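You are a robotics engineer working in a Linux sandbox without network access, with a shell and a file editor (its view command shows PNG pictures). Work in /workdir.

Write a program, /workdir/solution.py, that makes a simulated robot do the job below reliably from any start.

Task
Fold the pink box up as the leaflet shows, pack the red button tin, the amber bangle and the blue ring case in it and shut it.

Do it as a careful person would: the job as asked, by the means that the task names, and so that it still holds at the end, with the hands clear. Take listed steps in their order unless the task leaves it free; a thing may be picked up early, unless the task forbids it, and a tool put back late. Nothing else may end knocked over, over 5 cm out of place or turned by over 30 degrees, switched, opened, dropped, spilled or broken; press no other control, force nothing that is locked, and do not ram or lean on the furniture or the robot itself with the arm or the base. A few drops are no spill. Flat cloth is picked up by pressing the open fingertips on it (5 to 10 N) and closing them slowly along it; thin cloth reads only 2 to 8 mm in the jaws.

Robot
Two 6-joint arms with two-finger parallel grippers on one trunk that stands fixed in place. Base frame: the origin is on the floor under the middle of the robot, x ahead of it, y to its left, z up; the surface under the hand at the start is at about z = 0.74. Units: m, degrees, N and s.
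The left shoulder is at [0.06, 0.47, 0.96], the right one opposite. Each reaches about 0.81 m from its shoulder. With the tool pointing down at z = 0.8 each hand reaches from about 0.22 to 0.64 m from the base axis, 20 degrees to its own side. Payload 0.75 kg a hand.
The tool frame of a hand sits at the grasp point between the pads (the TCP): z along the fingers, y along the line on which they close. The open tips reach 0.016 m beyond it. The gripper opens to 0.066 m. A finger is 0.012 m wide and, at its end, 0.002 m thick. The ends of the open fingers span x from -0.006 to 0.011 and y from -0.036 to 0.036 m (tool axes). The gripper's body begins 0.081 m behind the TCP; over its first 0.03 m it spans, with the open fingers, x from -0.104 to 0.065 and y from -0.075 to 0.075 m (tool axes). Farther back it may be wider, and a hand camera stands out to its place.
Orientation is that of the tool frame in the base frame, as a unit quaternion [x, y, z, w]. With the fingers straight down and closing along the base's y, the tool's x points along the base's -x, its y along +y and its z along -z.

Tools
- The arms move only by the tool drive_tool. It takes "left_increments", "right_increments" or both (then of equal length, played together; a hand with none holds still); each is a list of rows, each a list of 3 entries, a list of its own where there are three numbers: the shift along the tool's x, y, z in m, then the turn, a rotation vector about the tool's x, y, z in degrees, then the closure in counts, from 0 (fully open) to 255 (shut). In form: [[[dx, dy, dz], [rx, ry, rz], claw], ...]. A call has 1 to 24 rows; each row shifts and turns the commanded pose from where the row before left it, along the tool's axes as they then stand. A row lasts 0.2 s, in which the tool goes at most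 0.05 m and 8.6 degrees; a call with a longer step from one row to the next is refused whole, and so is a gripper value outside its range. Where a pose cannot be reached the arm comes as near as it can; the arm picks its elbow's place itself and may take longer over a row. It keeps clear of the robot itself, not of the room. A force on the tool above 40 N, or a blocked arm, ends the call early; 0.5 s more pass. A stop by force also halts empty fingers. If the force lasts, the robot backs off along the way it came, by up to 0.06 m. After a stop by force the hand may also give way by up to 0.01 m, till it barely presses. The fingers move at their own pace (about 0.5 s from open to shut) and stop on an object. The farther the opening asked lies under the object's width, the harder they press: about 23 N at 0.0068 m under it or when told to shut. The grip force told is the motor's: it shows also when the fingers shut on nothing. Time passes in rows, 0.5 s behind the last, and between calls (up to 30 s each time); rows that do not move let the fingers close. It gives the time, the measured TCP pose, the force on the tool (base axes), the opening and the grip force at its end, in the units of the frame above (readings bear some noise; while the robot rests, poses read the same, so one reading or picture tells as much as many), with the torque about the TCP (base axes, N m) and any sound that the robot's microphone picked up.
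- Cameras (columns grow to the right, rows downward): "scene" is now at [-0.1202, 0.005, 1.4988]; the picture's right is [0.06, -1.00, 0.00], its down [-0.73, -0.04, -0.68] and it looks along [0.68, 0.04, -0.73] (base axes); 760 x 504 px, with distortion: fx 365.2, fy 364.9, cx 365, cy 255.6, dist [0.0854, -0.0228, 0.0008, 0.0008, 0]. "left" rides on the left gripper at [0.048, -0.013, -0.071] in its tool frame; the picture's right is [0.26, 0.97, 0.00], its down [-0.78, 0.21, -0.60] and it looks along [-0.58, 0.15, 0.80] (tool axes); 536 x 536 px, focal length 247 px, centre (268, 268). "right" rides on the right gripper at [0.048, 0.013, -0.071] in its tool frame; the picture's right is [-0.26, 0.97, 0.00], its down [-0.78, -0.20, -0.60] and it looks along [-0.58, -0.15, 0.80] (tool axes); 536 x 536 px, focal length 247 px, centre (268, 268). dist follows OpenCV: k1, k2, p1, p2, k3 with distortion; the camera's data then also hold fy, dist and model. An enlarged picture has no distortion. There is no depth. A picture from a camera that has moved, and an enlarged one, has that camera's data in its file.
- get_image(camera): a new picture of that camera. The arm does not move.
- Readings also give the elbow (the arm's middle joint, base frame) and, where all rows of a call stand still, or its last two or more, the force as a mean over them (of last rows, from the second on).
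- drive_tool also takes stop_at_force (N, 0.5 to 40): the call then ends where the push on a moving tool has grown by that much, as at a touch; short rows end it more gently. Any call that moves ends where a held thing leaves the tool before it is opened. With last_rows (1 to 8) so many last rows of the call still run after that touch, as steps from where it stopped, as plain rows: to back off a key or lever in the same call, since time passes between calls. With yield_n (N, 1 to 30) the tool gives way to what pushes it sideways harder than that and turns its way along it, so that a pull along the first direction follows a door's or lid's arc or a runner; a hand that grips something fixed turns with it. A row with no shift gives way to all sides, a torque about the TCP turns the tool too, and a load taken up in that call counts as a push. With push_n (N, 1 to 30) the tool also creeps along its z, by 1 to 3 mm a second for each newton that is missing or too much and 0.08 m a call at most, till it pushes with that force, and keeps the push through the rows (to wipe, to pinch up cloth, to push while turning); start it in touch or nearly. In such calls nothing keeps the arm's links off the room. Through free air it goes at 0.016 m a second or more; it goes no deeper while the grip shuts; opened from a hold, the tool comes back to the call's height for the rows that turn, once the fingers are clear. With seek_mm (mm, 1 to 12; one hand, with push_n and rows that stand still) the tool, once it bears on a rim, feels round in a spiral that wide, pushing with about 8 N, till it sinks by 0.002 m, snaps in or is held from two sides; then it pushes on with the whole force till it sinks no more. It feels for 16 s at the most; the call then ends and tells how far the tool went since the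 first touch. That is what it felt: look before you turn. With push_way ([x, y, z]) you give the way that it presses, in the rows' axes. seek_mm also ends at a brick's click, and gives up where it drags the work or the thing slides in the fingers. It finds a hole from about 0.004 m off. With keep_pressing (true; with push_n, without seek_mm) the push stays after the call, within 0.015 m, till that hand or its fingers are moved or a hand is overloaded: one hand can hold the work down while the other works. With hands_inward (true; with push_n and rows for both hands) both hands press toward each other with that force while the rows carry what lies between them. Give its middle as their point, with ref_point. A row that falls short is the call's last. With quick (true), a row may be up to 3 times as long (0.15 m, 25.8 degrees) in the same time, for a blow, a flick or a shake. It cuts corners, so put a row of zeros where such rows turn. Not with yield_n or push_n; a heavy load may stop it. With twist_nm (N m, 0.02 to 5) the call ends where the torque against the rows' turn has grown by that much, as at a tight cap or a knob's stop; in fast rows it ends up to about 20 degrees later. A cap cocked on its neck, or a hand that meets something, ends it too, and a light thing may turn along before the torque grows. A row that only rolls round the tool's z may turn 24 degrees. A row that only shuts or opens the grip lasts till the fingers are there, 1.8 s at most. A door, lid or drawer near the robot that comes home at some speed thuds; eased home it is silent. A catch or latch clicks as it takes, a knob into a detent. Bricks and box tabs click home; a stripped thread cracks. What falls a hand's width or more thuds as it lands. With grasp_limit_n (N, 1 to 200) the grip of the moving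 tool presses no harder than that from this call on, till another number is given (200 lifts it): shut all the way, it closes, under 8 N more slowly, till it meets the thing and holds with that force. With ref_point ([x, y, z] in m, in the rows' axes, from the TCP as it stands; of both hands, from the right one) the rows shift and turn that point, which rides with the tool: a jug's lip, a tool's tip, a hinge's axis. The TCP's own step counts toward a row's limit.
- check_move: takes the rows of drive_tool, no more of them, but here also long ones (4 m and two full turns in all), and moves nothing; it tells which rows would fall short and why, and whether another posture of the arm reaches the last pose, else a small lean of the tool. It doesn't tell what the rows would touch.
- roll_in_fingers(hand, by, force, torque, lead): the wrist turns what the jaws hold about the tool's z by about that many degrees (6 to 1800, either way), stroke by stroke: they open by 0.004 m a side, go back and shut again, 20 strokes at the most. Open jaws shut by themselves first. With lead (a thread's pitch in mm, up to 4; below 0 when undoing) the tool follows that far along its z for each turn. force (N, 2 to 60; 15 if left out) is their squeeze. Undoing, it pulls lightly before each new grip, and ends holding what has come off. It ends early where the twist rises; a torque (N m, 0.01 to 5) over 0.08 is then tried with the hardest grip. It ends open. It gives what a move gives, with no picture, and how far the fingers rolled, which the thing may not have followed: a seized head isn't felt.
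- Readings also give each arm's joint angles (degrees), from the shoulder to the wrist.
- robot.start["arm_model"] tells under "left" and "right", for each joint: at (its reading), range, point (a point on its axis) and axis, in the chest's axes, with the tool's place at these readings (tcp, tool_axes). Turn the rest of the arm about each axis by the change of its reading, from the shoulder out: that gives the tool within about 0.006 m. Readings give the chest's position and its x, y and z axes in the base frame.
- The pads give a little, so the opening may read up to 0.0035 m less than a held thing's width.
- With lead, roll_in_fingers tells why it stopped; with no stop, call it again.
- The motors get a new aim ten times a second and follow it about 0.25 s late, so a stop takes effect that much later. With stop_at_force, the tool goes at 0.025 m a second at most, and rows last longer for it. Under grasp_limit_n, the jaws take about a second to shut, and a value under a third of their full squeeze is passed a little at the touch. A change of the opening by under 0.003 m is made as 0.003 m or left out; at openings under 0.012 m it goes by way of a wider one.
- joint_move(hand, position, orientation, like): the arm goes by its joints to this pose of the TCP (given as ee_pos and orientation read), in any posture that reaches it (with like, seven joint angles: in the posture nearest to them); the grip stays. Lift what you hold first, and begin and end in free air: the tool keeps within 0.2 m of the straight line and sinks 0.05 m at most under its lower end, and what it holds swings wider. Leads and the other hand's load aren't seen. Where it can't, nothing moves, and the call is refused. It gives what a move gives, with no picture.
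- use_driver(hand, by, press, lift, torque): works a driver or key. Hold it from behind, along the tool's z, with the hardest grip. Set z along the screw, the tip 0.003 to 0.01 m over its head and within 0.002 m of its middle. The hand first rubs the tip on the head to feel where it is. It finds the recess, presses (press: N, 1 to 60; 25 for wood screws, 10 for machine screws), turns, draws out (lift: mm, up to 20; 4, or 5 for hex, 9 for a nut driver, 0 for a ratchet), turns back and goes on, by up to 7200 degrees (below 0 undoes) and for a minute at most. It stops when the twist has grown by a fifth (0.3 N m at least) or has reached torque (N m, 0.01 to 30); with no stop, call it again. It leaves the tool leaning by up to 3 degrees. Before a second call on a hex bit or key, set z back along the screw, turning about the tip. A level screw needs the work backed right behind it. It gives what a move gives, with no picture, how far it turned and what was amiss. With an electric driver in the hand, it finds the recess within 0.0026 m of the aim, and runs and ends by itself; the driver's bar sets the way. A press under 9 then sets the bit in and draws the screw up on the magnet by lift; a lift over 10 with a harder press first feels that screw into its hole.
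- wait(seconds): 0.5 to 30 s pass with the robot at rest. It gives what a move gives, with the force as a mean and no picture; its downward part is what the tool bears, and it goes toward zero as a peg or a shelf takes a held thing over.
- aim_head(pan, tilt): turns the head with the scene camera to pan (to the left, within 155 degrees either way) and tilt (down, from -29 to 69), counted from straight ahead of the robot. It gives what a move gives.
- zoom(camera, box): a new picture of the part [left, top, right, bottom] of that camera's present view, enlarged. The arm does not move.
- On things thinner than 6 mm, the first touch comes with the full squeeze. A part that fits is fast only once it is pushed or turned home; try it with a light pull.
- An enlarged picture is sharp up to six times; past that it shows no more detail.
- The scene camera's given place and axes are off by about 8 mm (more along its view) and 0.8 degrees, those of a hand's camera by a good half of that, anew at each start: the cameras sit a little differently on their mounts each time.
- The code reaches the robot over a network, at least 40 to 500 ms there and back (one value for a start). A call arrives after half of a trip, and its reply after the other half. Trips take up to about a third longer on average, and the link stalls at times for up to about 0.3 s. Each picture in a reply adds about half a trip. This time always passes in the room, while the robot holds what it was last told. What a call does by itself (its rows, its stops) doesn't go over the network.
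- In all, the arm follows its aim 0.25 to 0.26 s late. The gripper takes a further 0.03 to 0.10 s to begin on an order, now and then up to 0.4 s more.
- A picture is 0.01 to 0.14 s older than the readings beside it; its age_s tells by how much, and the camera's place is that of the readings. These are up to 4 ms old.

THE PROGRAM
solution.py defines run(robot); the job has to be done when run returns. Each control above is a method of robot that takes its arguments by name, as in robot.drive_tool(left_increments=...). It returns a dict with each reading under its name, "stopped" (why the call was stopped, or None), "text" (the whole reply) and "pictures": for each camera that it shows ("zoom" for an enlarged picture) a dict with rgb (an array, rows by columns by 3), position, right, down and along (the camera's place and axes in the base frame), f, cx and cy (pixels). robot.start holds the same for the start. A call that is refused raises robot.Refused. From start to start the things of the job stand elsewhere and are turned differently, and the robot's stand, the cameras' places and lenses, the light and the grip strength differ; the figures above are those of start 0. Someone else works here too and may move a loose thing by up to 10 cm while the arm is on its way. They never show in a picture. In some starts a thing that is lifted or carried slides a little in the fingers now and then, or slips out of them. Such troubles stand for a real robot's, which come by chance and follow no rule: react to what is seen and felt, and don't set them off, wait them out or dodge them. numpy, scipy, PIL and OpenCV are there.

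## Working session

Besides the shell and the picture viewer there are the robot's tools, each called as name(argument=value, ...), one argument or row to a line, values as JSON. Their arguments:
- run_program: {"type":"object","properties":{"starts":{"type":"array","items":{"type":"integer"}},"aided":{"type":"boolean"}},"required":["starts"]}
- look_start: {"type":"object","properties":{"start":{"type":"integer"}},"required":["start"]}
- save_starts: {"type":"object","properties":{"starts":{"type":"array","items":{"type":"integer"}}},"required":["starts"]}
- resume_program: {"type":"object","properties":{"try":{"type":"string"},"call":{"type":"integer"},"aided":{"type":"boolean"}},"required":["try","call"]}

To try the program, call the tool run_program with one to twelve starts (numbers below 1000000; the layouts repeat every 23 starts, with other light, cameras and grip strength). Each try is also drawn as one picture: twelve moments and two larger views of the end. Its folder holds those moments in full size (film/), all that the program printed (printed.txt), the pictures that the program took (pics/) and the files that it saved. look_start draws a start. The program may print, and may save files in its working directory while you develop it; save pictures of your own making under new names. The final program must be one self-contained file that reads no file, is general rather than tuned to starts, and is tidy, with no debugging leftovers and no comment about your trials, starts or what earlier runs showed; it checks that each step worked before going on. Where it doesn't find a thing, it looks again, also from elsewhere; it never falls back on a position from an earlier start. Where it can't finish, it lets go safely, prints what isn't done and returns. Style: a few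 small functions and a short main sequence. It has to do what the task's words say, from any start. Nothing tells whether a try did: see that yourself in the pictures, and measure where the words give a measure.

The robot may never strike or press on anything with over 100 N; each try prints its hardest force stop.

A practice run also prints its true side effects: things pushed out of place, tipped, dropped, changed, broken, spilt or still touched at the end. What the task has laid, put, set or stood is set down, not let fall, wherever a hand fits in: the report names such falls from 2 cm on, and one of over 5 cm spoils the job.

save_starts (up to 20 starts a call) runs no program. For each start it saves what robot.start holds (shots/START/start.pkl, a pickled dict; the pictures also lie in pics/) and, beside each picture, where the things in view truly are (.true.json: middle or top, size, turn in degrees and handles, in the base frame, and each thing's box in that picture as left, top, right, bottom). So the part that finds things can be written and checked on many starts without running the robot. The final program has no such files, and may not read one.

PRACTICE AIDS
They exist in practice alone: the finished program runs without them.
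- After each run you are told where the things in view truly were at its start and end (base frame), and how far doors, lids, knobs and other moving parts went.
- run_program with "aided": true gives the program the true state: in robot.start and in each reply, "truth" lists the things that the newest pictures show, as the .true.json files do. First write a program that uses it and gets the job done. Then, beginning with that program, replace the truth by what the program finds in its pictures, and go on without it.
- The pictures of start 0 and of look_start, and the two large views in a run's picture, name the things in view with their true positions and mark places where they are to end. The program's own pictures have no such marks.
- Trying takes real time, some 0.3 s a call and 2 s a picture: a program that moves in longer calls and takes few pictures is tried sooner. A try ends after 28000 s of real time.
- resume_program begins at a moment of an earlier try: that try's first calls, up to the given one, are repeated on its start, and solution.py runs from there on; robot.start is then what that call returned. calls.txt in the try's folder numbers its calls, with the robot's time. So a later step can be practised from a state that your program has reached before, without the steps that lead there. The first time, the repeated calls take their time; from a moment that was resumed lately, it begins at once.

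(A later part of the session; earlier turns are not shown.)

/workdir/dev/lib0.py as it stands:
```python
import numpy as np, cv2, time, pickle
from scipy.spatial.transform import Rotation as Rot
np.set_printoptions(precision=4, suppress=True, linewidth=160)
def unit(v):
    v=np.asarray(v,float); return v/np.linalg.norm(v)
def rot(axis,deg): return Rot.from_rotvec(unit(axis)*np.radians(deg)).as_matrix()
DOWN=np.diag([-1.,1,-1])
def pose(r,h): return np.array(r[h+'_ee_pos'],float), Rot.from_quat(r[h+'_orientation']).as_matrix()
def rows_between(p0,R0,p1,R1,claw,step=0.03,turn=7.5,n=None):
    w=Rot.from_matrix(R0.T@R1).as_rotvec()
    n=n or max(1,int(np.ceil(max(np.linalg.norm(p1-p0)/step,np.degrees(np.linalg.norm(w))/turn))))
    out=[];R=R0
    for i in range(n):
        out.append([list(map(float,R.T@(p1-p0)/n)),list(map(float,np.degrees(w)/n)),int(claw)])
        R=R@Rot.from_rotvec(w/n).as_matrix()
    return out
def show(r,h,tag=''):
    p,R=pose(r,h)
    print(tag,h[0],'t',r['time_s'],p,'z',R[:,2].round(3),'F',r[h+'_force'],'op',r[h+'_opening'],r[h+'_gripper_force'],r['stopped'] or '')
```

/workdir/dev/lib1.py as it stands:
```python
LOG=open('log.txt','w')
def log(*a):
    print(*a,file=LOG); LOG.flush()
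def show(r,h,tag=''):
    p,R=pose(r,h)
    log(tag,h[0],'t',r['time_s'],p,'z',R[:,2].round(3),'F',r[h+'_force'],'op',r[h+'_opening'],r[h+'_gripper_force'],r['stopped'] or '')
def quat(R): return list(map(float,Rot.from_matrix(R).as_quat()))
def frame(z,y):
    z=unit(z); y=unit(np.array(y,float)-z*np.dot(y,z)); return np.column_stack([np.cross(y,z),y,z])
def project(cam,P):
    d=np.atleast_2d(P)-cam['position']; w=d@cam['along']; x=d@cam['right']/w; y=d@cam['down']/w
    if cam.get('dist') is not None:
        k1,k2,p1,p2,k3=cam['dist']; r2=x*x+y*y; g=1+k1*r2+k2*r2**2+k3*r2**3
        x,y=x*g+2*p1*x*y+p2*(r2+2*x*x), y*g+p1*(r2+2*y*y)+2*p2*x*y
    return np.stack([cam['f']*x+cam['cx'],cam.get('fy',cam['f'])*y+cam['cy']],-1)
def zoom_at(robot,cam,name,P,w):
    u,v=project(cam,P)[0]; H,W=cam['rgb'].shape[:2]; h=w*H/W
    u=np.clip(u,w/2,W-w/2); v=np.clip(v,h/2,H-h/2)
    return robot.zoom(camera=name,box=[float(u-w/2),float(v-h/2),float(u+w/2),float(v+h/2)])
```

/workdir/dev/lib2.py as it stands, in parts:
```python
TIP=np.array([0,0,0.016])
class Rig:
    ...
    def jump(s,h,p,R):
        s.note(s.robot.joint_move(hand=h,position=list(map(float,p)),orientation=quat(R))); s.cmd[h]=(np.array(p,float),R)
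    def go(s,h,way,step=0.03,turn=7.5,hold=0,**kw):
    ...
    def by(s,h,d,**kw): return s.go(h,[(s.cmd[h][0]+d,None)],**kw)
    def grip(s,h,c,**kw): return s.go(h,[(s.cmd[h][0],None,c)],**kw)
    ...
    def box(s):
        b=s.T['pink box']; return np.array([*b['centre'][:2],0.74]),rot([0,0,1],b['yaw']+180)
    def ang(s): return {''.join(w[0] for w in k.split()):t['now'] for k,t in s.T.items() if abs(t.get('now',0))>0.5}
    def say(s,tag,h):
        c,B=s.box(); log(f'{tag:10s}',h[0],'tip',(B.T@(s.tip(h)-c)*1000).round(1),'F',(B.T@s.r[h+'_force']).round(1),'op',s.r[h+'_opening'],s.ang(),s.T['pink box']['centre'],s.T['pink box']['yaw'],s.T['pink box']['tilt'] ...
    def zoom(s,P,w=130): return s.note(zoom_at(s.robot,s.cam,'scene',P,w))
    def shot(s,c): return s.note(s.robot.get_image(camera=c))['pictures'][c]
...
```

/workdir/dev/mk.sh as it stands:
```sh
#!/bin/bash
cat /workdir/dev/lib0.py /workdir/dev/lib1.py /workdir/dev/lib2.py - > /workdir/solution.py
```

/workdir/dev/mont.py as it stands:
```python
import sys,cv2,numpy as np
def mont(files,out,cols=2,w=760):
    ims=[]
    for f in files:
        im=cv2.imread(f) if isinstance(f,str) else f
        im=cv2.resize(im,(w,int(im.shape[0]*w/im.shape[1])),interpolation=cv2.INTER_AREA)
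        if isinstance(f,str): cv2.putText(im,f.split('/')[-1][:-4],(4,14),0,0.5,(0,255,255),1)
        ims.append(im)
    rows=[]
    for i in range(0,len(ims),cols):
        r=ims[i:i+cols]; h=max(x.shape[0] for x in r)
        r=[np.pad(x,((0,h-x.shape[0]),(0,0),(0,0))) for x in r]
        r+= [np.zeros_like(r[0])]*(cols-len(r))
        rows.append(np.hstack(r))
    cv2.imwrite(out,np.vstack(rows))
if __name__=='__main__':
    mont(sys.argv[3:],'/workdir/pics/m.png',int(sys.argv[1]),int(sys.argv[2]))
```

```bash
cd /workdir; d=$(ls -d runs/* | tail -1); cat $d/log.txt; python3 dev/mont.py 3 500 $(ls $d/pics/*.png | grep -v 000_)
```

```text
above      l tip [-2.1 61.6 45.8] F [-0.3 -0.4  1. ] op 0.0 {} [0.416, -0.016, 0.741] 178.0 0 
touch      l tip [-3.7 63.7  8.8] F [ 1.3 -2.1  4.4] op 0.0 {} [0.416, -0.017, 0.741] 178.0 0 stopped in row 10 (left hand): the force on the tool changed
press      l tip [-3.8 63.9  8.8] F [-1.   1.   2.5] op 0.0 {} [0.416, -0.017, 0.741] 178.0 0 
tilt0      r tip [-153.3  -47.    34.8] F [-1.8 -2.9  1.1] op 0.0 {} [0.416, -0.017, 0.741] 178.0 0 
touch      r tip [-152.6  -44.8    0.3] F [-0.4 -1.4  0.3] op 0.0 {} [0.416, -0.017, 0.741] 178.0 0 stopped in row 10 (right hand): the force on the tool change
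slide      r tip [-152.2  -45.1    0.3] F [-1.3 -1.2 -0.5] op 0.0 {} [0.416, -0.017, 0.741] 178.0 0 
slide      r tip [-150.7  -45.9    0.3] F [-1.4 -1.4  0.1] op 0.0 {} [0.416, -0.017, 0.741] 178.0 0 
slide      r tip [-148.6  -45.4    1.6] F [-0.6 -2.7  1.4] op 0.0 {} [0.416, -0.017, 0.741] 178.0 0 
slide      r tip [-147.   -45.6    1.5] F [-1.3 -2.5  0.5] op 0.0 {} [0.416, -0.017, 0.741] 178.0 0 
slide      r tip [-144.4  -45.3    2.1] F [-1.7 -3.8  0.7] op 0.0 {} [0.416, -0.017, 0.741] 178.0 0 
slide      r tip [-141.8  -45.1    2.5] F [-2.1 -3.4  1.9] op 0.0 {} [0.416, -0.017, 0.741] 178.0 0 
slide      r tip [-140.3  -44.9    2.9] F [-2.5 -2.7  0.6] op 0.0 {} [0.416, -0.017, 0.741] 178.0 0 
slide      r tip [-139.1  -44.6    2.6] F [-1.9 -3.3  0.7] op 0.0 {} [0.416, -0.017, 0.741] 178.0 0 
slide      r tip [-136.2  -45.5    2.8] F [-1.3 -3.1  0.4] op 0.0 {} [0.416, -0.017, 0.741] 178.0 0 
slide      r tip [-134.4  -45.4    2.7] F [-1.8 -3.7  0.7] op 0.0 {} [0.416, -0.017, 0.741] 178.0 0 
slide      r tip [-132.   -45.4    3.2] F [-2.4 -3.4  1.1] op 0.0 {} [0.416, -0.017, 0.741] 178.0 0 
slide      r tip [-130.5  -45.1    3.5] F [-2.1 -4.3  1. ] op 0.0 {} [0.416, -0.017, 0.741] 178.0 0 
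lift       r tip [-130.4  -45.7    2.8] F [-0.9 -2.2  0.2] op 0.0 {} [0.416, -0.017, 0.741] 178.0 0 
lift       r tip [-130.9  -46.6    2.9] F [-1.6 -1.9  0.2] op 0.0 {} [0.416, -0.017, 0.741] 178.0 0 
lift       r tip [-131.   -47.8    3.1] F [-0.6 -0.1 -1.1] op 0.0 {} [0.416, -0.017, 0.741] 178.0 0 
lift       r tip [-130.9  -49.4    3.6] F [-0.4 -1.  -2.9] op 0.0 {} [0.416, -0.017, 0.741] 178.0 0 
lift       r tip [-129.8  -49.7    5.2] F [-0.   0.6 -2.5] op 0.0 {} [0.416, -0.017, 0.741] 178.0 0 
lift       r tip [-128.6  -50.5    6.6] F [-0.5 -0.6 -2.9] op 0.0 {} [0.416, -0.017, 0.741] 178.0 0 
lift       r tip [-126.5  -49.9    9. ] F [-0.2  0.2 -2.2] op 0.0 {} [0.416, -0.017, 0.741] 178.0 0 
lift       r tip [-124.7  -49.5   12.8] F [ 0.5 -0.8 -2.5] op 0.0 {} [0.416, -0.017, 0.741] 178.0 0 
off        r tip [-141.6  -48.7   63. ] F [-0.1 -0.1 -1.8] op 0.0 {} [0.416, -0.017, 0.741] 178.0 0 
```

```bash
cd /workdir; cat > dev/kin.py <<'E'
import pickle,numpy as np
exec(open('/workdir/dev/lib0.py').read())
def frame(z,y):
    z=unit(z); y=unit(np.array(y,float)-z*np.dot(y,z)); return np.column_stack([np.cross(y,z),y,z])
def lean(deg,toward,y):
    t=np.array([*toward,0.]); a=np.radians(deg)
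    return frame(unit(t)*np.sin(a)+np.array([0,0,-np.cos(a)]),y)
def fk(m,q):
    R=np.eye(3);t=np.zeros(3);pts=[];ax=[]
    for i in range(7):
        a=np.array(m['axis'][i]);p=np.array(m['point'][i]); pts.append(R@p+t); ax.append(R@a)
        if not a.any(): continue
        Ri=rot(a,q[i]-m['at'][i]); t=t+R@(p-Ri@p); R=R@Ri
    return R@m['tcp']+t,R@np.array(m['tool_axes']).T,np.array(pts),np.array(ax)
if __name__=='__main__':
  for s in (0,5):
    d=pickle.load(open(f'/workdir/shots/{s}/start.pkl','rb'))
    for h in('left','right'):
        p,R,pts,ax=fk(d['arm_model'][h],[0,0,0,90,0,0,0]); print(h,p,R.round(3).tolist(),'\n',pts.round(4).tolist(),ax.round(3).tolist())
E
python3 dev/kin.py
python3 - <<'E'
import pickle,numpy as np,cv2,json
def ray(cam,uv):
    K=np.array([[cam['f'],0,cam['cx']],[0,cam['fy'],cam['cy']],[0,0,1]])
    x,y=cv2.undistortPoints(np.array([[uv]],float),K,cam['dist'])[0,0]
    return cam['along']+x*cam['right']+y*cam['down']
def hit(cam,uv,z):
    d=ray(cam,uv); return (cam['position']+d*(z-cam['position'][2])/d[2]).round(3)
# leaflet bottom corners, table near edge / right edge, plate edge
D={0:dict(leaf=[(378,263),(532,258)],right=[(620,345)],plate=[(365,385)]),
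5:dict(leaf=[(365,267),(512,279)],near=[(300,398)],right=[(575,350)],plate=[(400,430)]),
9:dict(leaf=[(300,256),(432,253)],near=[(300,395)],right=[(540,330)],plate=[(400,392)]),
2:dict(leaf=[(366,174),(537,181)],right=[(610,250)],plate=[(350,290)]),
8:dict(leaf=[(318,168),(468,153)],right=[(510,190)],plate=[(300,310)]),
11:dict(leaf=[(414,201),(587,230)],right=[(624,330)],plate=[(400,330)]),
6:dict(leaf=[(462,218)],right=[(733,400)],plate=[(400,337)])}
for s,v in D.items():
    cam=pickle.load(open(f'/workdir/shots/{s}/start.pkl','rb'))['pictures']['scene']
    print(s,{k:[hit(cam,p,0.833 if k=='plate' else 0.74)[:2].tolist() for p in ps] for k,ps in v.items()})
E
```

```text
left [0.6193 0.47   0.3001] [[0.001, -0.0, 1.0], [-0.001, 1.0, 0.0], [-1.0, -0.001, 0.001]] 
 [[0.06, 0.47, -0.048], [0.06, 0.47, 0.0], [0.06, 0.47, 0.0], [0.1195, 0.47, 0.3], [0.3196, 0.47, 0.3001], [0.4195, 0.47, 0.3], [0.5242, 0.47, 0.3001]] [[0.0, 0.0, -1.0], [0.0, 1.0, 0.0], [0.0, 0.0, 0.0], [0.0, 1.0, 0.0], [-1.0, -0.0, -0.0], [-0.0, 1.0, -0.0], [-1.0, -0.0, -0.0]]
right [ 0.6193 -0.4701  0.3001] [[0.001, -0.0, 1.0], [0.001, 1.0, 0.0], [-1.0, 0.001, 0.001]] 
 [[0.06, -0.47, -0.0481], [0.06, -0.47, 0.0], [0.06, -0.47, 0.0], [0.1195, -0.4701, 0.3], [0.3196, -0.47, 0.3], [0.4196, -0.47, 0.3], [0.5243, -0.47, 0.2999]] [[0.0, 0.0, 1.0], [0.0, 1.0, 0.0], [0.0, 0.0, 0.0], [0.0, 1.0, -0.0], [1.0, -0.0, -0.0], [0.0, 1.0, -0.0], [1.0, -0.0, -0.0]]
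left [0.6193 0.47   0.3   ] [[0.001, -0.0, 1.0], [-0.001, 1.0, 0.0], [-1.0, -0.001, 0.001]] 
 [[0.06, 0.47, -0.0481], [0.06, 0.47, 0.0], [0.06, 0.47, 0.0], [0.1195, 0.47, 0.3], [0.3195, 0.47, 0.3], [0.4196, 0.47, 0.2999], [0.5243, 0.47, 0.3]] [[0.0, 0.0, -1.0], [0.0, 1.0, 0.0], [0.0, 0.0, 0.0], [0.0, 1.0, 0.0], [-1.0, 0.0, 0.0], [0.0, 1.0, -0.0], [-1.0, 0.0, 0.0]]
right [ 0.6193 -0.47    0.3   ] [[0.001, 0.0, 1.0], [0.001, 1.0, -0.0], [-1.0, 0.001, 0.001]] 
 [[0.06, -0.47, -0.048], [0.06, -0.47, 0.0], [0.06, -0.47, 0.0], [0.1196, -0.47, 0.3], [0.3195, -0.47, 0.3], [0.4195, -0.47, 0.3], [0.5242, -0.47, 0.3]] [[0.0, 0.0, 1.0], [0.0, 1.0, 0.0], [0.0, 0.0, 0.0], [0.0, 1.0, 0.0], [1.0, -0.0, -0.0], [0.0, 1.0, 0.0], [1.0, -0.0, -0.0]]
0 {'leaf': [[0.565, 0.008], [0.609, -0.419]], 'right': [[0.349, -0.541]], 'plate': [[0.174, 0.022]]}
5 {'leaf': [[0.665, 0.071], [0.651, -0.358]], 'near': [[0.248, 0.179]], 'right': [[0.424, -0.452]], 'plate': [[0.161, -0.033]]}
9 {'leaf': [[0.702, 0.148], [0.682, -0.299]], 'near': [[0.232, 0.116]], 'right': [[0.361, -0.515]], 'plate': [[0.179, -0.102]]}
2 {'leaf': [[0.569, 0.093], [0.594, -0.342]], 'right': [[0.401, -0.478]], 'plate': [[0.183, 0.077]]}
8 {'leaf': [[0.593, -0.099], [0.528, -0.516]], 'right': [[0.373, -0.564]], 'plate': [[0.153, 0.024]]}
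11 {'leaf': [[0.606, 0.15], [0.652, -0.288]], 'right': [[0.387, -0.362]], 'plate': [[0.178, 0.069]]}
6 {'leaf': [[0.616, 0.172]], 'right': [[0.42, -0.434]], 'plate': [[0.166, 0.142]]}
```

View /workdir/runs/005_start5/film.png

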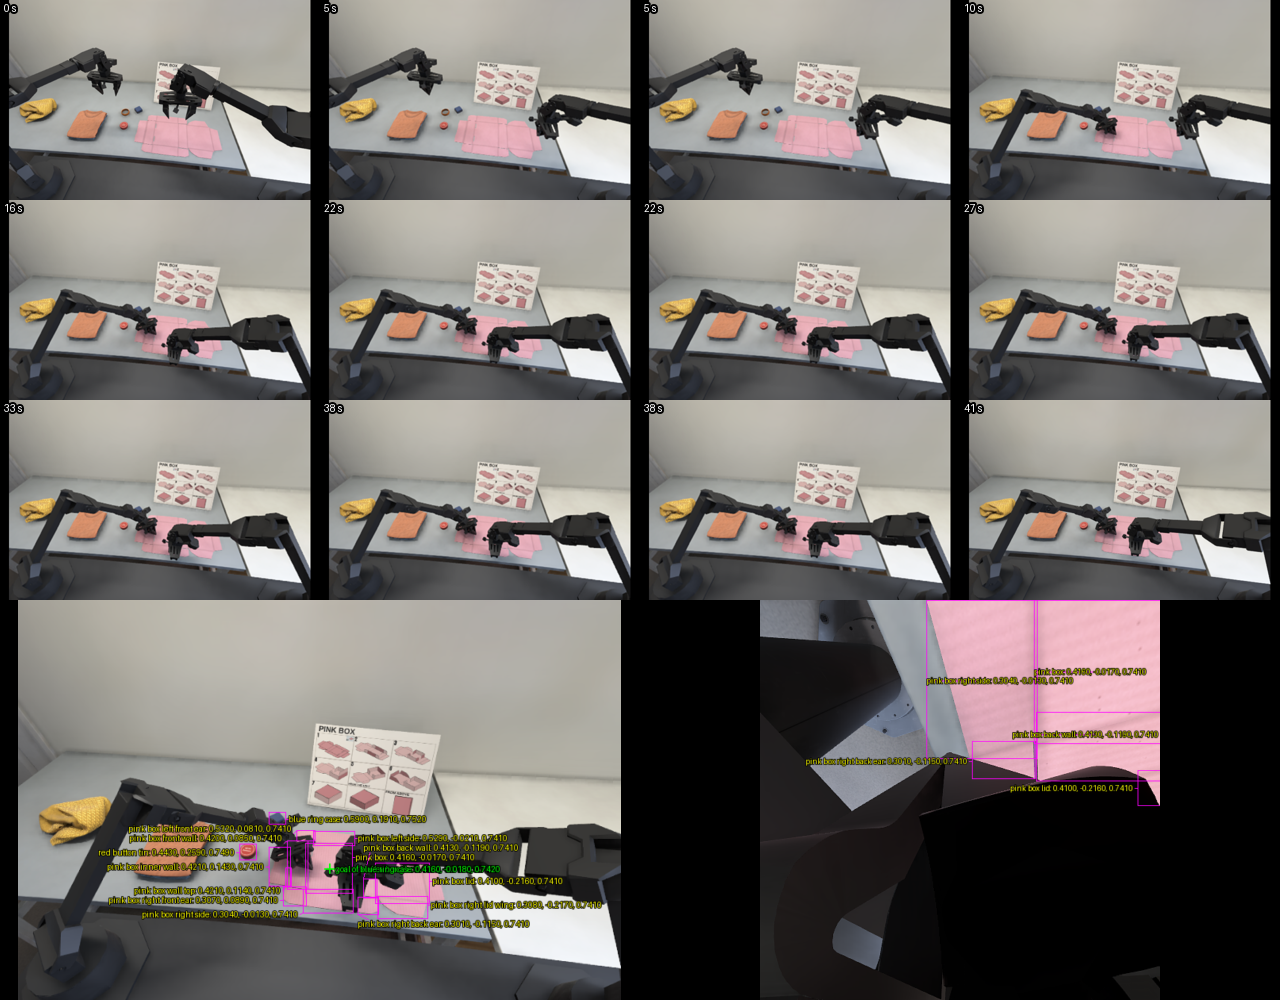

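```bash
cd /workdir; cat >> dev/lib1.py <<'E'
R_HOME=np.array([[0,0,1.],[0,1,0],[-1,0,0]])
def ik(h,p,R):
    """elbow-up postures as (q1,q2,q4,q5,q6,q7), margin to the limits, reach margin"""
    sg=1 if h=='right' else -1
    w=np.array(p)-R[:,2]*0.1998-np.array([0.06,-0.47*sg,0.96])
    a=np.degrees(np.arctan2(w[1],w[0])); r=np.hypot(w[0],w[1]); d=np.hypot(r,w[2]); L1,L2=0.3058,0.3
    if d>L1+L2-1e-4: return []
    up=np.degrees(np.arctan2(w[2],r)+np.arccos((L1*L1+d*d-L2*L2)/(2*L1*d)))
    q2=78.78-up; fore=np.degrees(np.arctan2(w[2]-L1*np.sin(np.radians(up)),r-L1*np.cos(np.radians(up))))
    q4=90-fore-q2
    M=(rot([0,0,1],a)@rot([0,1,0],-fore)).T@R@R_HOME.T
    out=[]
    for s in (1,-1):
        q6=s*np.degrees(np.arccos(np.clip(M[0,0],-1,1)))
        q5=np.degrees(np.arctan2(s*M[1,0],-s*M[2,0])); q7=np.degrees(np.arctan2(s*M[0,1],s*M[0,2]))
        q=np.array([a*sg,q2,q4,q5*sg,q6,q7*sg])
        lo=np.array([-175,-104,2,-175,-105,-175]);hi=np.array([175,70,178,175,126,175])
        out.append((q,min((q-lo).min(),(hi-q).min()),L1+L2-d))
    return out
E
python3 - <<'E'
import os;os.chdir('/tmp')
for f in('lib0','lib1','lib2'): exec(open(f'/workdir/dev/{f}.py').read())
d=pickle.load(open('/workdir/shots/5/start.pkl','rb'))
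for h in('left','right'): print(d[h+'_joint angles'],ik(h,*pose(d,h))[0])
for t in (0,25,45):
    R=lean(t,(1,0),[1,0,0]); print(t,ik('right',np.array([0.266,-0.05,0.78])-R@TIP,R))
E
dev/mk.sh <<'E'
def run(robot):
    g=Rig(robot); c,B=g.box()
    W=lambda u,v,z: c+B@np.array([u,v,z])
    g.grip('right',255)
    R=B@lean(35,(0,1),[0,1,0])
    g.jump('right',W(-0.02,0.0,0.04)-R@TIP,R); g.say('above','right')
    g.go('right',[(W(-0.02,0.0,-0.006)-R@TIP,R)],step=0.01); g.say('press','right')
    for tilt in (15,35,55):
        c,B=g.box()
        R=B@lean(tilt,(0,-1),[0,1,0]); F=np.array([0,0.033,0.016])
        R=B@lean(tilt,(0,-1),[0,1,0])
        g.jump('left',W(-0.03,0.2,0.05)-R@F,R); g.say(f'tilt{tilt}','left')
        g.go('left',[(W(-0.03,0.2,0.0)-R@F,R)],step=0.01); g.say('down','left')
        for i in range(8):
            if g.r['left_force'][2]>4: break
            g.by('left',[0,0,-0.002]); g.say('down','left')
        for i in range(10):
            g.by('left',B@[0,-0.003,0]); g.say('slide','left')
            if (B.T@g.r['left_force'])[1]>12 or g.ang(): break
        g.shot('left'); g.zoom(W(-0.03,0.17,0),70)
        for i in range(6):
            g.by('left',B@[0,-0.001,0.004]); g.say('lift','left')
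        g.shot('left'); g.zoom(W(-0.03,0.17,0),70)
        g.by('left',B@[0,0.02,0.01]);  g.by('left',B@[0,0,0.04]); g.say('off','left')
E
```

```text
[27.3, 9.1, 0.0, 80.6, -0.1, 91.2, 27.1] (array([27.2533,  9.0548, 80.6146, -0.1458, 91.0496, 27.137 ]), np.float64(34.95038341435766), np.float64(0.1077180898618248))
[61.9, 25.7, 0.0, 52.8, 0.1, 102.4, 61.5] (array([ 61.8978,  25.7784,  52.7742,  -0.0313, 102.4718,  61.5475]), np.float64(23.52819197483946), np.float64(0.03939294639121382))
0 [(array([ 63.8731,  35.6057,  89.7124,   0.    ,  54.6819, 153.8731]), np.float64(21.126851082350726), np.float64(0.13663303611613914)), (array([  63.8731,   35.6057,   89.7124, -180.    ,  -54.6819,  -26.1269]), np.float64(-5.0), np.float64(0.13663303611613914))]
25 [(array([  74.7127,   33.2456,   99.2498,  -34.5081,   46.0207, -171.2633]), np.float64(3.736717471746971), np.float64(0.1701148154496921)), (array([ 74.7127,  33.2456,  99.2498, 145.4919, -46.0207,   8.7367]), np.float64(29.508058425020465), np.float64(0.1701148154496921))]
45 [(array([  82.7533,   37.4947,  102.3162,  -61.0412,   53.2924, -142.9874]), np.float64(32.01258470122829), np.float64(0.18153198646304247)), (array([ 82.7533,  37.4947, 102.3162, 118.9588, -53.2924,  37.0126]), np.float64(32.50527874487661), np.float64(0.18153198646304247))]
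```

run_program(
  starts=[5],
  aided=true,
)

```text
start 5: the program ran to its end; ended at 66 s after 61 calls; force stops 1, the hardest at 41 N; side effects: flat box is still touched; picture: runs/006_start5/film.png
truly, at the start (base frame, m): pink box middle [0.416, -0.016, 0.741], turned 178.0 degrees; red button tin middle [0.443, 0.259, 0.749], turned -97.0 degrees; pink box inside top [0.416, -0.017, 0.742], turned 178.0 degrees; amber bangle middle [0.56, 0.279, 0.749], turned -93.0 degrees; blue ring case middle [0.59, 0.191, 0.752], turned 130.0 degrees; pink box right side middle [0.303, -0.012, 0.741], turned to -0.0 degrees (shut 90.0, open 0.0); pink box right back ear middle [0.3, -0.114, 0.741], turned to 0.0 degrees (shut 90.0, open 0.0); pink box inner wall middle [0.421, 0.144, 0.741], turned to -0.0 degrees (shut 90.0, open 0.0); small folded orange t-shirt middle [0.44, 0.485, 0.771], turned -89.0 degrees; pink box wall top middle [0.42, 0.115, 0.741], turned to -0.0 degrees (shut 90.0, open 0.0); pink box right front ear middle [0.307, 0.09, 0.741], turned to -0.0 degrees (shut 90.0, open 0.0); pink box back wall middle [0.412, -0.118, 0.741], turned to -0.0 degrees (shut 90.0, open 0.0); pink box right lid wing middle [0.307, -0.215, 0.741], turned to 0.0 degrees (shut 90.0, open 0.0); small folded blue t-shirt middle [0.443, 0.489, 0.75], turned -91.0 degrees; pink box front wall middle [0.419, 0.086, 0.741], turned to -0.0 degrees (shut 90.0, open 0.0); pink box lid middle [0.409, -0.215, 0.741], turned to 0.0 degrees (shut 90.0, open 0.0)
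truly, at the end (base frame, m): pink box middle [0.423, -0.019, 0.741], turned 178.0 degrees; red button tin middle [0.443, 0.259, 0.749], turned -97.0 degrees; pink box inside top [0.423, -0.02, 0.742], turned 178.0 degrees; amber bangle middle [0.56, 0.279, 0.749], turned -93.0 degrees; blue ring case middle [0.59, 0.191, 0.752], turned 130.0 degrees; pink box right side middle [0.31, -0.015, 0.741], turned to 0.0 degrees (shut 90.0, open 0.0); pink box back wall middle [0.419, -0.121, 0.741], turned to -0.0 degrees (shut 90.0, open 0.0); pink box front wall middle [0.426, 0.083, 0.741], turned to 0.0 degrees (shut 90.0, open 0.0); pink box inner wall middle [0.428, 0.141, 0.741], turned to -0.0 degrees (shut 90.0, open 0.0); pink box wall top middle [0.427, 0.112, 0.741], turned to -0.0 degrees (shut 90.0, open 0.0); pink box right back ear middle [0.307, -0.116, 0.741], turned to 0.0 degrees (shut 90.0, open 0.0); pink box right front ear middle [0.314, 0.087, 0.741], turned to 0.0 degrees (shut 90.0, open 0.0); pink box left side middle [0.535, -0.022, 0.741], turned to 0.0 degrees (shut 90.0, open 0.0); pink box left back ear middle [0.532, -0.124, 0.741], turned to 0.0 degrees (shut 90.0, open 0.0); pink box left front ear middle [0.538, 0.08, 0.741], turned to 0.0 degrees (shut 90.0, open 0.0); pink box lid middle [0.416, -0.218, 0.741], turned to 0.0 degrees (shut 90.0, open 0.0)
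truly, parts that move: pink box right side turns from 90 (shut) to 0 (open) degrees: -0 at the start, -0 to -0 on the way, 0 at the end; pink box right back ear turns from 90 (shut) to 0 (open) degrees: 0 at the start, 0 to 0 on the way, 0 at the end; pink box inner wall turns from 90 (shut) to 0 (open) degrees: -0 at the start, -0 to -0 on the way, -0 at the end; pink box wall top turns from 90 (shut) to 0 (open) degrees: -0 at the start, -0 to -0 on the way, -0 at the end; pink box right front ear turns from 90 (shut) to 0 (open) degrees: -0 at the start, -0 to -0 on the way, 0 at the end; pink box back wall turns from 90 (shut) to 0 (open) degrees: -0 at the start, -0 to -0 on the way, -0 at the end; pink box right lid wing turns from 90 (shut) to 0 (open) degrees: 0 at the start, 0 to 0 on the way, 0 at the end; pink box front wall turns from 90 (shut) to 0 (open) degrees: -0 at the start, -0 to -0 on the way, 0 at the end
```

```bash
cd /workdir; d=$(ls -d runs/* | tail -1); cat $d/log.txt; python3 dev/mont.py 4 380 $(ls $d/pics/*.png | grep -v 000_)
```

```text
above      r tip [-22.4  -0.9  36.5] F [0.7 1.1 1.7] op 0.0 {} [0.416, -0.016, 0.741] 178.0 0 
press      r tip [-23.8  -2.7   3.4] F [-6.1 -8.  20.1] op 0.0 {} [0.419, -0.011, 0.741] 178.0 0 
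tilt15     l tip [-31.8 168.9  56.1] F [ 0.2 -0.7  1.2] op 0.0659 {} [0.42, -0.01, 0.741] 178.0 0 
down       l tip [-31.9 169.1   9.4] F [-2.4  3.  12.4] op 0.0659 {} [0.42, -0.01, 0.741] 178.0 0 
slide      l tip [-31.8 169.1   9.4] F [-4.1  5.8 12.1] op 0.0659 {} [0.42, -0.01, 0.741] 178.0 0 
slide      l tip [-31.3 169.2   9.5] F [-7.7  9.2 16. ] op 0.0659 {} [0.42, -0.01, 0.741] 178.0 0 
slide      l tip [-30.9 169.2   9.3] F [-9.7 11.2 19.4] op 0.0659 {} [0.42, -0.01, 0.741] 178.0 0 
slide      l tip [-30.6 169.    8.9] F [-10.3  14.7  21.6] op 0.0659 {} [0.42, -0.01, 0.741] 178.0 0 
lift       l tip [-30.  166.5   9.4] F [-4.4  7.3  9.1] op 0.0659 {} [0.42, -0.01, 0.741] 178.0 0 
lift       l tip [-32.2 162.3   9.3] F [-0.6  4.3  0.7] op 0.0659 {} [0.42, -0.01, 0.741] 178.0 0 
lift       l tip [-34.2 162.3   9.4] F [-1.8  3.3  0.1] op 0.0659 {} [0.42, -0.01, 0.741] 178.0 0 
lift       l tip [-35.3 162.4  10. ] F [ 0.   2.  -1.5] op 0.0659 {} [0.42, -0.01, 0.741] 178.0 0 
lift       l tip [-38.8 156.5  11.7] F [-0.9  0.4 -2.3] op 0.0659 {} [0.42, -0.01, 0.741] 178.0 0 
lift       l tip [-39.1 156.5  14.9] F [-0.2 -0.5 -1.9] op 0.0659 {} [0.42, -0.01, 0.741] 178.0 0 
off        l tip [-39.6 172.2  65.2] F [-0.5  0.3 -2.8] op 0.0659 {} [0.421, -0.009, 0.741] 178.0 0 
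tilt35     l tip [-33.8 173.9  60.6] F [ 0.7 -0.8 -0.1] op 0.0659 {} [0.421, -0.009, 0.741] 178.0 0 
down       l tip [-31.2 173.9  25.2] F [-10.2  10.1  24.2] op 0.0652 {} [0.421, -0.009, 0.741] 178.0 0 
slide      l tip [-31.1 173.9  25.1] F [-10.6  10.5  25. ] op 0.0652 {} [0.421, -0.009, 0.741] 178.0 0 
slide      l tip [-30.5 174.   25.2] F [-13.   13.4  27.3] op 0.0655 {} [0.421, -0.009, 0.741] 178.0 0 
lift       l tip [-30.5 173.9  24.9] F [-9.5 11.1 22.7] op 0.0655 {} [0.421, -0.009, 0.741] 178.0 0 
lift       l tip [-30.7 173.8  24.8] F [-7.   9.2 16.8] op 0.0655 {} [0.421, -0.009, 0.741] 178.0 0 
lift       l tip [-31.3 173.6  24.6] F [-4.3  6.1 10.6] op 0.0659 {} [0.421, -0.009, 0.741] 178.0 0 
lift       l tip [-31.8 173.4  24.4] F [0.1 2.6 4.5] op 0.0659 {} [0.421, -0.009, 0.741] 178.0 0 
lift       l tip [-37.3 167.3  24.2] F [ 0.2 -0.9 -1.3] op 0.0659 {} [0.421, -0.009, 0.741] 178.0 0 
lift       l tip [-38.  166.8  26. ] F [-0.7 -0.1 -2. ] op 0.0659 {} [0.421, -0.009, 0.741] 178.0 0 
off        l tip [-37.6 184.   77.5] F [-0.2  0.3 -2.4] op 0.0659 {} [0.421, -0.009, 0.741] 178.0 0 
tilt55     l tip [-30.8 181.7  74.3] F [0.7 0.1 1. ] op 0.0659 {} [0.421, -0.009, 0.741] 178.0 0 
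down       l tip [-34.  182.3  38.9] F [-2.2  2.4  7.5] op 0.0652 {} [0.421, -0.008, 0.741] 178.0 0 stopped in row 6 (left hand): the force on the tool passed i
slide      l tip [-34.1 182.3  39. ] F [-2.6  3.5  7.6] op 0.0652 {} [0.421, -0.008, 0.741] 178.0 0 
slide      l tip [-33.8 182.4  38.9] F [-4.8  6.7 11. ] op 0.0652 {} [0.421, -0.008, 0.741] 178.0 0 
slide      l tip [-32.6 181.6  38.8] F [-5.3  7.6 11.4] op 0.0655 {} [0.421, -0.008, 0.741] 178.0 0 
slide      l tip [-34.9 171.2  39.9] F [-1.7  1.   1. ] op 0.0659 {} [0.421, -0.008, 0.741] 178.0 0 
slide      l tip [-35.5 169.4  39.7] F [-1.3  1.5  1.5] op 0.0659 {} [0.421, -0.008, 0.741] 178.0 0 
slide      l tip [-34.8 167.1  40.2] F [-3.   2.8  2.4] op 0.0659 {} [0.422, -0.008, 0.741] 178.0 0 
slide      l tip [-33.3 167.4  40.3] F [-2.5  2.8  2.4] op 0.0659 {} [0.422, -0.009, 0.741] 178.0 0 
slide      l tip [-32.6 167.8  40.1] F [-3.2  3.3  1.3] op 0.0659 {} [0.422, -0.011, 0.741] 178.0 0 
slide      l tip [-33.6 167.9  40.3] F [-1.4  3.7  2.1] op 0.0659 {} [0.423, -0.014, 0.741] 178.0 0 
slide      l tip [-33.2 167.9  40.7] F [-2.6  3.5  3.5] op 0.0659 {} [0.423, -0.017, 0.741] 178.0 0 
lift       l tip [-33.3 167.1  40.8] F [0.1 2.5 0.9] op 0.0659 {} [0.423, -0.018, 0.741] 178.0 0 
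lift       l tip [-34.2 166.9  40.6] F [1.4 1.9 0.1] op 0.0659 {} [0.423, -0.018, 0.741] 178.0 0 
lift       l tip [-38.7 162.9  42.3] F [ 0.8 -0.6 -1.9] op 0.0659 {} [0.423, -0.019, 0.741] 178.0 0 
lift       l tip [-38.6 161.1  47. ] F [ 1.2 -0.9 -3.1] op 0.0659 {} [0.423, -0.019, 0.741] 178.0 0 
lift       l tip [-38.3 160.5  50.5] F [ 2.3 -0.6 -3. ] op 0.0659 {} [0.423, -0.019, 0.741] 178.0 0 
lift       l tip [-38.8 159.1  54.8] F [ 1.6 -0.1 -2.7] op 0.0659 {} [0.423, -0.019, 0.741] 178.0 0 
off        l tip [-36.4 177.8 104.8] F [ 3.1 -0.7 -2.1] op 0.0659 {} [0.423, -0.019, 0.741] 178.0 0 
```

View /workdir/pics/m.png

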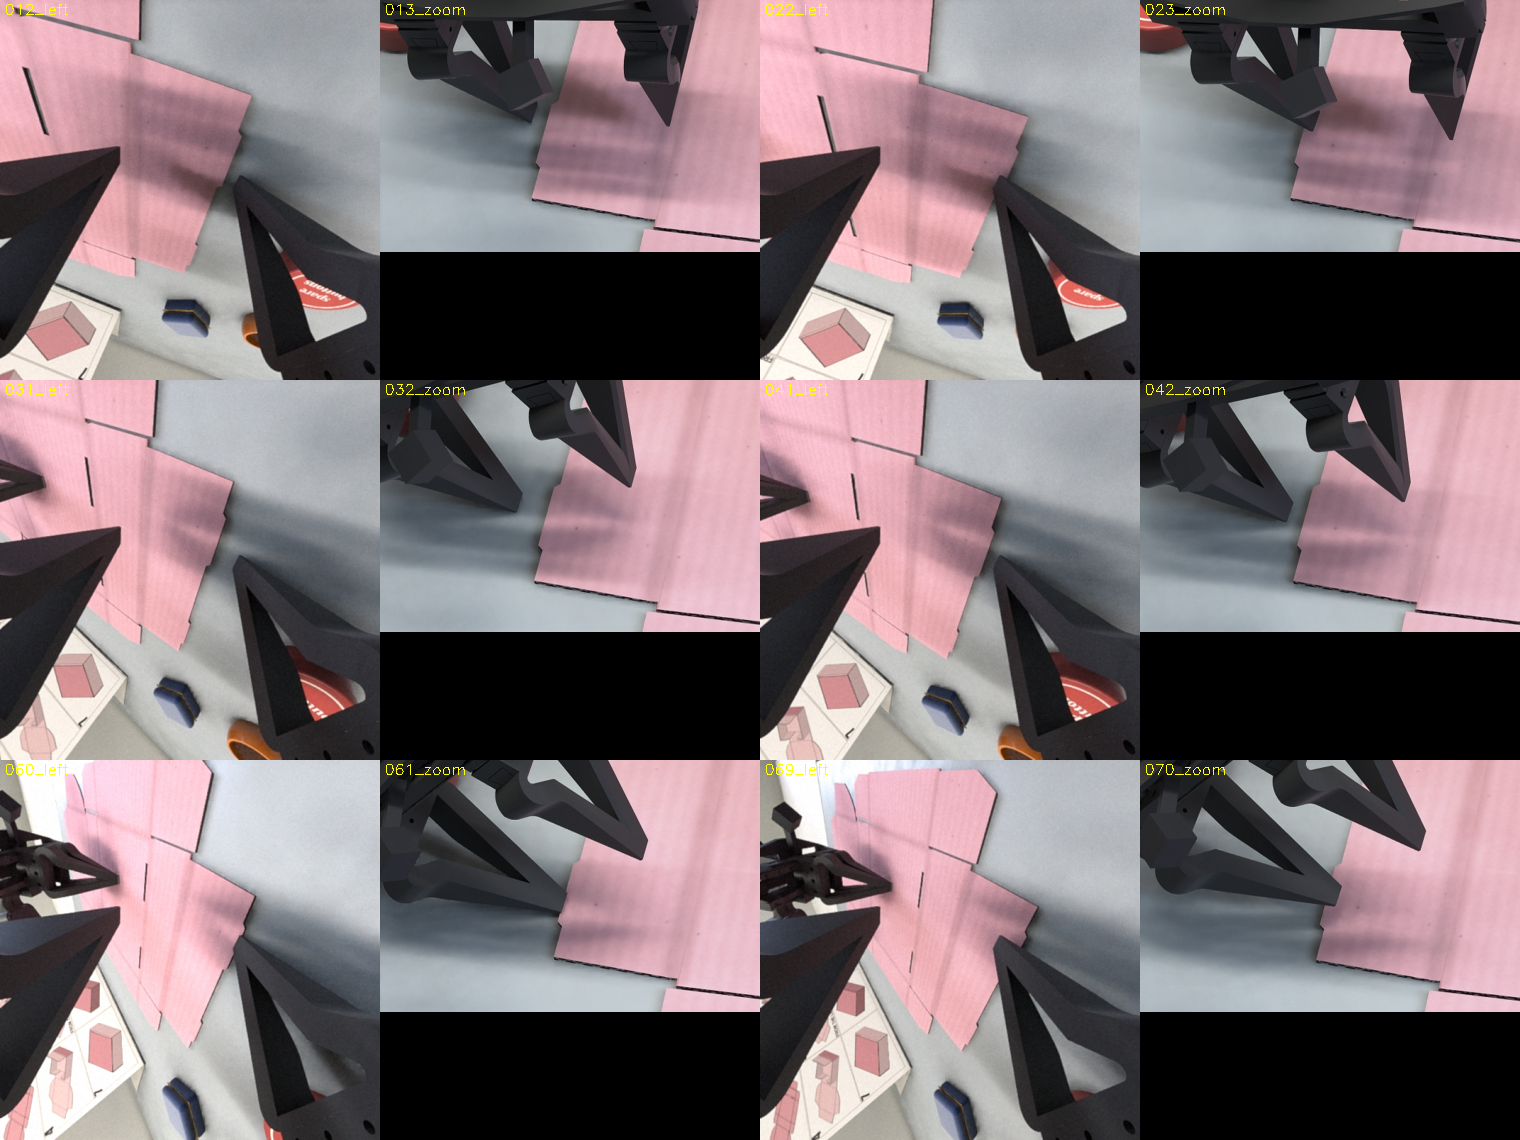

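```bash
cd /workdir; cat > dev/geo.py <<'E'
import json,numpy as np
from scipy.optimize import least_squares
np.set_printoptions(precision=1,suppress=True)
S=[]
for i in range(12):
    t={}
    for c in ['scene','left','right']:
        for x in json.load(open(f'shots/{i}/pics/000_{c}.true.json'))['things']: t[x['name']]=x
    P={}
    for n,x in t.items():
        if not n.startswith('pink'): continue
        for k in('centre','pivot','top'):
            if k in x: P[n[9:]+':'+k]=np.array(x[k][:2])
        if 'handles' in x: P[n[9:]+':h']=np.array(x['handles'][0][:2])
    S.append((t['pink box'],P))
keys=sorted({k for _,P in S for k in P})
def res(x):
    out=[]
    M=x[36:].reshape(-1,2)
    for i,(b,P) in enumerate(S):
        a=x[3*i+2];R=np.array([[np.cos(a),-np.sin(a)],[np.sin(a),np.cos(a)]])
        for k,p in P.items(): out+=list(R@M[keys.index(k)]+x[3*i:3*i+2]-p)
    out+=list(10*M[keys.index(':centre')])+[10*(M[keys.index('inner wall:centre')][0]-M[keys.index('back wall:centre')][0])]
    return np.array(out)
x0=np.concatenate([[*b['centre'][:2],np.radians(b['yaw']+180)] for b,_ in S]+[np.zeros(2*len(keys))+0.01])
r=least_squares(res,x0)
for k,m in zip(keys,r.x[36:].reshape(-1,2)): print(k,m*1000,sum(k in P for _,P in S),end=' | ')
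print(np.std(r.fun)); print(np.round(r.x[:3],4).tolist(),np.round(r.x[15:18],4).tolist())
E
python3 dev/geo.py
dev/mk.sh <<'E'
def run(robot):
    g=Rig(robot); c,B=g.box()
    W=lambda u,v,z: c+B@np.array([u,v,z])
    g.jump('left',[0.3,0.4,1.0],DOWN)
    g.jump('right',[0.3,-0.5,1.1],DOWN)
    g.shot('scene')
    g.zoom(W(0,-0.06,0),250); g.zoom(W(0,0.07,0),150); g.zoom(W(0,-0.19,0),170)
    R=B@lean(-30,(1,0),[0,1,0])
    for v in (-0.2,-0.03):
        try: g.jump('right',W(-0.09,v,0.16),R)
        except robot.Refused as e: log(e); continue
        g.shot('right')
    robot.zoom(camera='right',box=[100,100,400,400])
    g.grip('right',255); g.shot('right'); robot.zoom(camera='right',box=[200,170,300,270])
    g.grip('right',0,hold=3); robot.zoom(camera='right',box=[150,160,370,380])
E
```

```text
:centre [ 0. -0.] 12 | back wall:centre [  -0.  -102.2] 12 | back wall:pivot [ -0.2 -75.8] 12 | front wall:centre [ -0.1 101.7] 12 | front wall:pivot [-0.1 75.4] 12 | inner wall:centre [ -0.  159.8] 11 | inner wall:h [ -0.2 177.7] 11 | inner wall:pivot [ -0.1 133.8] 11 | inside:top [-0.1 -1.8] 12 | left back ear:centre [ 112.4 -101.6] 7 | left back ear:h [ 101.6 -123.6] 7 | left back ear:pivot [113.2 -72.7] 7 | left front ear:centre [112.5 102. ] 7 | left front ear:h [101.6 124.6] 7 | left front ear:pivot [113.   72.7] 7 | left lid wing:centre [ 102.7 -203.4] 2 | left lid wing:h [ 119.  -216.1] 2 | left lid wing:pivot [  82.  -199.9] 2 | left side:centre [112.6  -0. ] 10 | left side:pivot [86.3 -0.2] 10 | lid:centre [  -0.2 -199.5] 8 | lid:pivot [  -0.  -128.3] 8 | right back ear:centre [-112.4 -101.7] 10 | right back ear:h [-108.1 -123.5] 10 | right back ear:pivot [-113.2  -72.7] 10 | right front ear:centre [-112.5  101.9] 11 | right front ear:h [-108.3  124.5] 11 | right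 front ear:pivot [-113.1   72.6] 11 | right lid wing:centre [-102.5 -203. ] 7 | right lid wing:h [-119.4 -215.4] 7 | right lid wing:pivot [ -82.2 -199.8] 7 | right side:centre [-112.6    0. ] 11 | right side:pivot [-86.4  -0.3] 11 | wall top:centre [ -0.1 131. ] 12 | wall top:pivot [ -0.2 127.9] 12 | 0.0002611734844247998
[0.3633, -0.2005, 0.0161] [0.4158, -0.0157, 6.2514]
```

run_program(
  starts=[5],
  aided=true,
)

```text
start 5: the program ran to its end; ended at 17 s after 16 calls; force stops 0; side effects: none; picture: runs/007_start5/film.png
truly, at the start (base frame, m): pink box middle [0.416, -0.016, 0.741], turned 178.0 degrees; red button tin middle [0.443, 0.259, 0.749], turned -97.0 degrees; pink box inside top [0.416, -0.017, 0.742], turned 178.0 degrees; amber bangle middle [0.56, 0.279, 0.749], turned -93.0 degrees; blue ring case middle [0.59, 0.191, 0.752], turned 130.0 degrees; pink box right side middle [0.303, -0.012, 0.741], turned to -0.0 degrees (shut 90.0, open 0.0); pink box right back ear middle [0.3, -0.114, 0.741], turned to 0.0 degrees (shut 90.0, open 0.0); pink box inner wall middle [0.421, 0.144, 0.741], turned to -0.0 degrees (shut 90.0, open 0.0); small folded orange t-shirt middle [0.44, 0.485, 0.771], turned -89.0 degrees; pink box wall top middle [0.42, 0.115, 0.741], turned to -0.0 degrees (shut 90.0, open 0.0); pink box right front ear middle [0.307, 0.09, 0.741], turned to -0.0 degrees (shut 90.0, open 0.0); pink box back wall middle [0.412, -0.118, 0.741], turned to -0.0 degrees (shut 90.0, open 0.0); pink box right lid wing middle [0.307, -0.215, 0.741], turned to 0.0 degrees (shut 90.0, open 0.0); small folded blue t-shirt middle [0.443, 0.489, 0.75], turned -91.0 degrees; pink box front wall middle [0.419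, 0.086, 0.741], turned to -0.0 degrees (shut 90.0, open 0.0); pink box lid middle [0.409, -0.215, 0.741], turned to 0.0 degrees (shut 90.0, open 0.0)
truly, at the end (base frame, m): pink box middle [0.416, -0.016, 0.741], turned 178.0 degrees; red button tin middle [0.443, 0.259, 0.749], turned -97.0 degrees; pink box inside top [0.416, -0.017, 0.742], turned 178.0 degrees; amber bangle middle [0.56, 0.279, 0.749], turned -93.0 degrees; blue ring case middle [0.59, 0.191, 0.752], turned 130.0 degrees; pink box right side middle [0.303, -0.012, 0.741], turned to -0.0 degrees (shut 90.0, open 0.0); pink box right back ear middle [0.3, -0.114, 0.741], turned to 0.0 degrees (shut 90.0, open 0.0); pink box back wall middle [0.412, -0.118, 0.741], turned to -0.0 degrees (shut 90.0, open 0.0); pink box right front ear middle [0.307, 0.09, 0.741], turned to -0.0 degrees (shut 90.0, open 0.0); pink box front wall middle [0.419, 0.086, 0.741], turned to -0.0 degrees (shut 90.0, open 0.0); pink box right lid wing middle [0.307, -0.215, 0.741], turned to 0.0 degrees (shut 90.0, open 0.0); pink box wall top middle [0.42, 0.115, 0.741], turned to -0.0 degrees (shut 90.0, open 0.0); pink box lid middle [0.409, -0.215, 0.741], turned to 0.0 degrees (shut 90.0, open 0.0); pink box left side middle [0.528, -0.019, 0.741], turned to -0.0 degrees (shut 90.0, open 0.0); pink box inner wall middle [0.421, 0.144, 0.741], turned to -0.0 degrees (shut 90.0, open 0.0); pink box left back ear middle [0.525, -0.121, 0.741], turned to 0.0 degrees (shut 90.0, open 0.0)
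truly, parts that move: pink box right side turns from 90 (shut) to 0 (open) degrees: -0 at the start, -0 to -0 on the way, -0 at the end; pink box right back ear turns from 90 (shut) to 0 (open) degrees: 0 at the start, 0 to 0 on the way, 0 at the end; pink box inner wall turns from 90 (shut) to 0 (open) degrees: -0 at the start, -0 to -0 on the way, -0 at the end; pink box wall top turns from 90 (shut) to 0 (open) degrees: -0 at the start, -0 to -0 on the way, -0 at the end; pink box right front ear turns from 90 (shut) to 0 (open) degrees: -0 at the start, -0 to -0 on the way, -0 at the end; pink box back wall turns from 90 (shut) to 0 (open) degrees: -0 at the start, -0 to -0 on the way, -0 at the end; pink box right lid wing turns from 90 (shut) to 0 (open) degrees: 0 at the start, 0 to 0 on the way, 0 at the end; pink box front wall turns from 90 (shut) to 0 (open) degrees: -0 at the start, -0 to -0 on the way, -0 at the end
```

```bash
cd /workdir; d=$(ls -d runs/* | tail -1); cat $d/log.txt; ls $d/pics/*.png; python3 dev/mont.py 3 500 $(ls $d/pics/*.png | grep -v 000_)
```

```text
runs/007_start5/pics/000_left.png
runs/007_start5/pics/000_right.png
runs/007_start5/pics/000_scene.png
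runs/007_start5/pics/003_scene.png
runs/007_start5/pics/004_zoom.png
runs/007_start5/pics/005_zoom.png
runs/007_start5/pics/006_zoom.png
runs/007_start5/pics/008_right.png
runs/007_start5/pics/011_right.png
runs/007_start5/pics/012_zoom.png
runs/007_start5/pics/014_right.png
runs/007_start5/pics/015_zoom.png
runs/007_start5/pics/018_zoom.png
```

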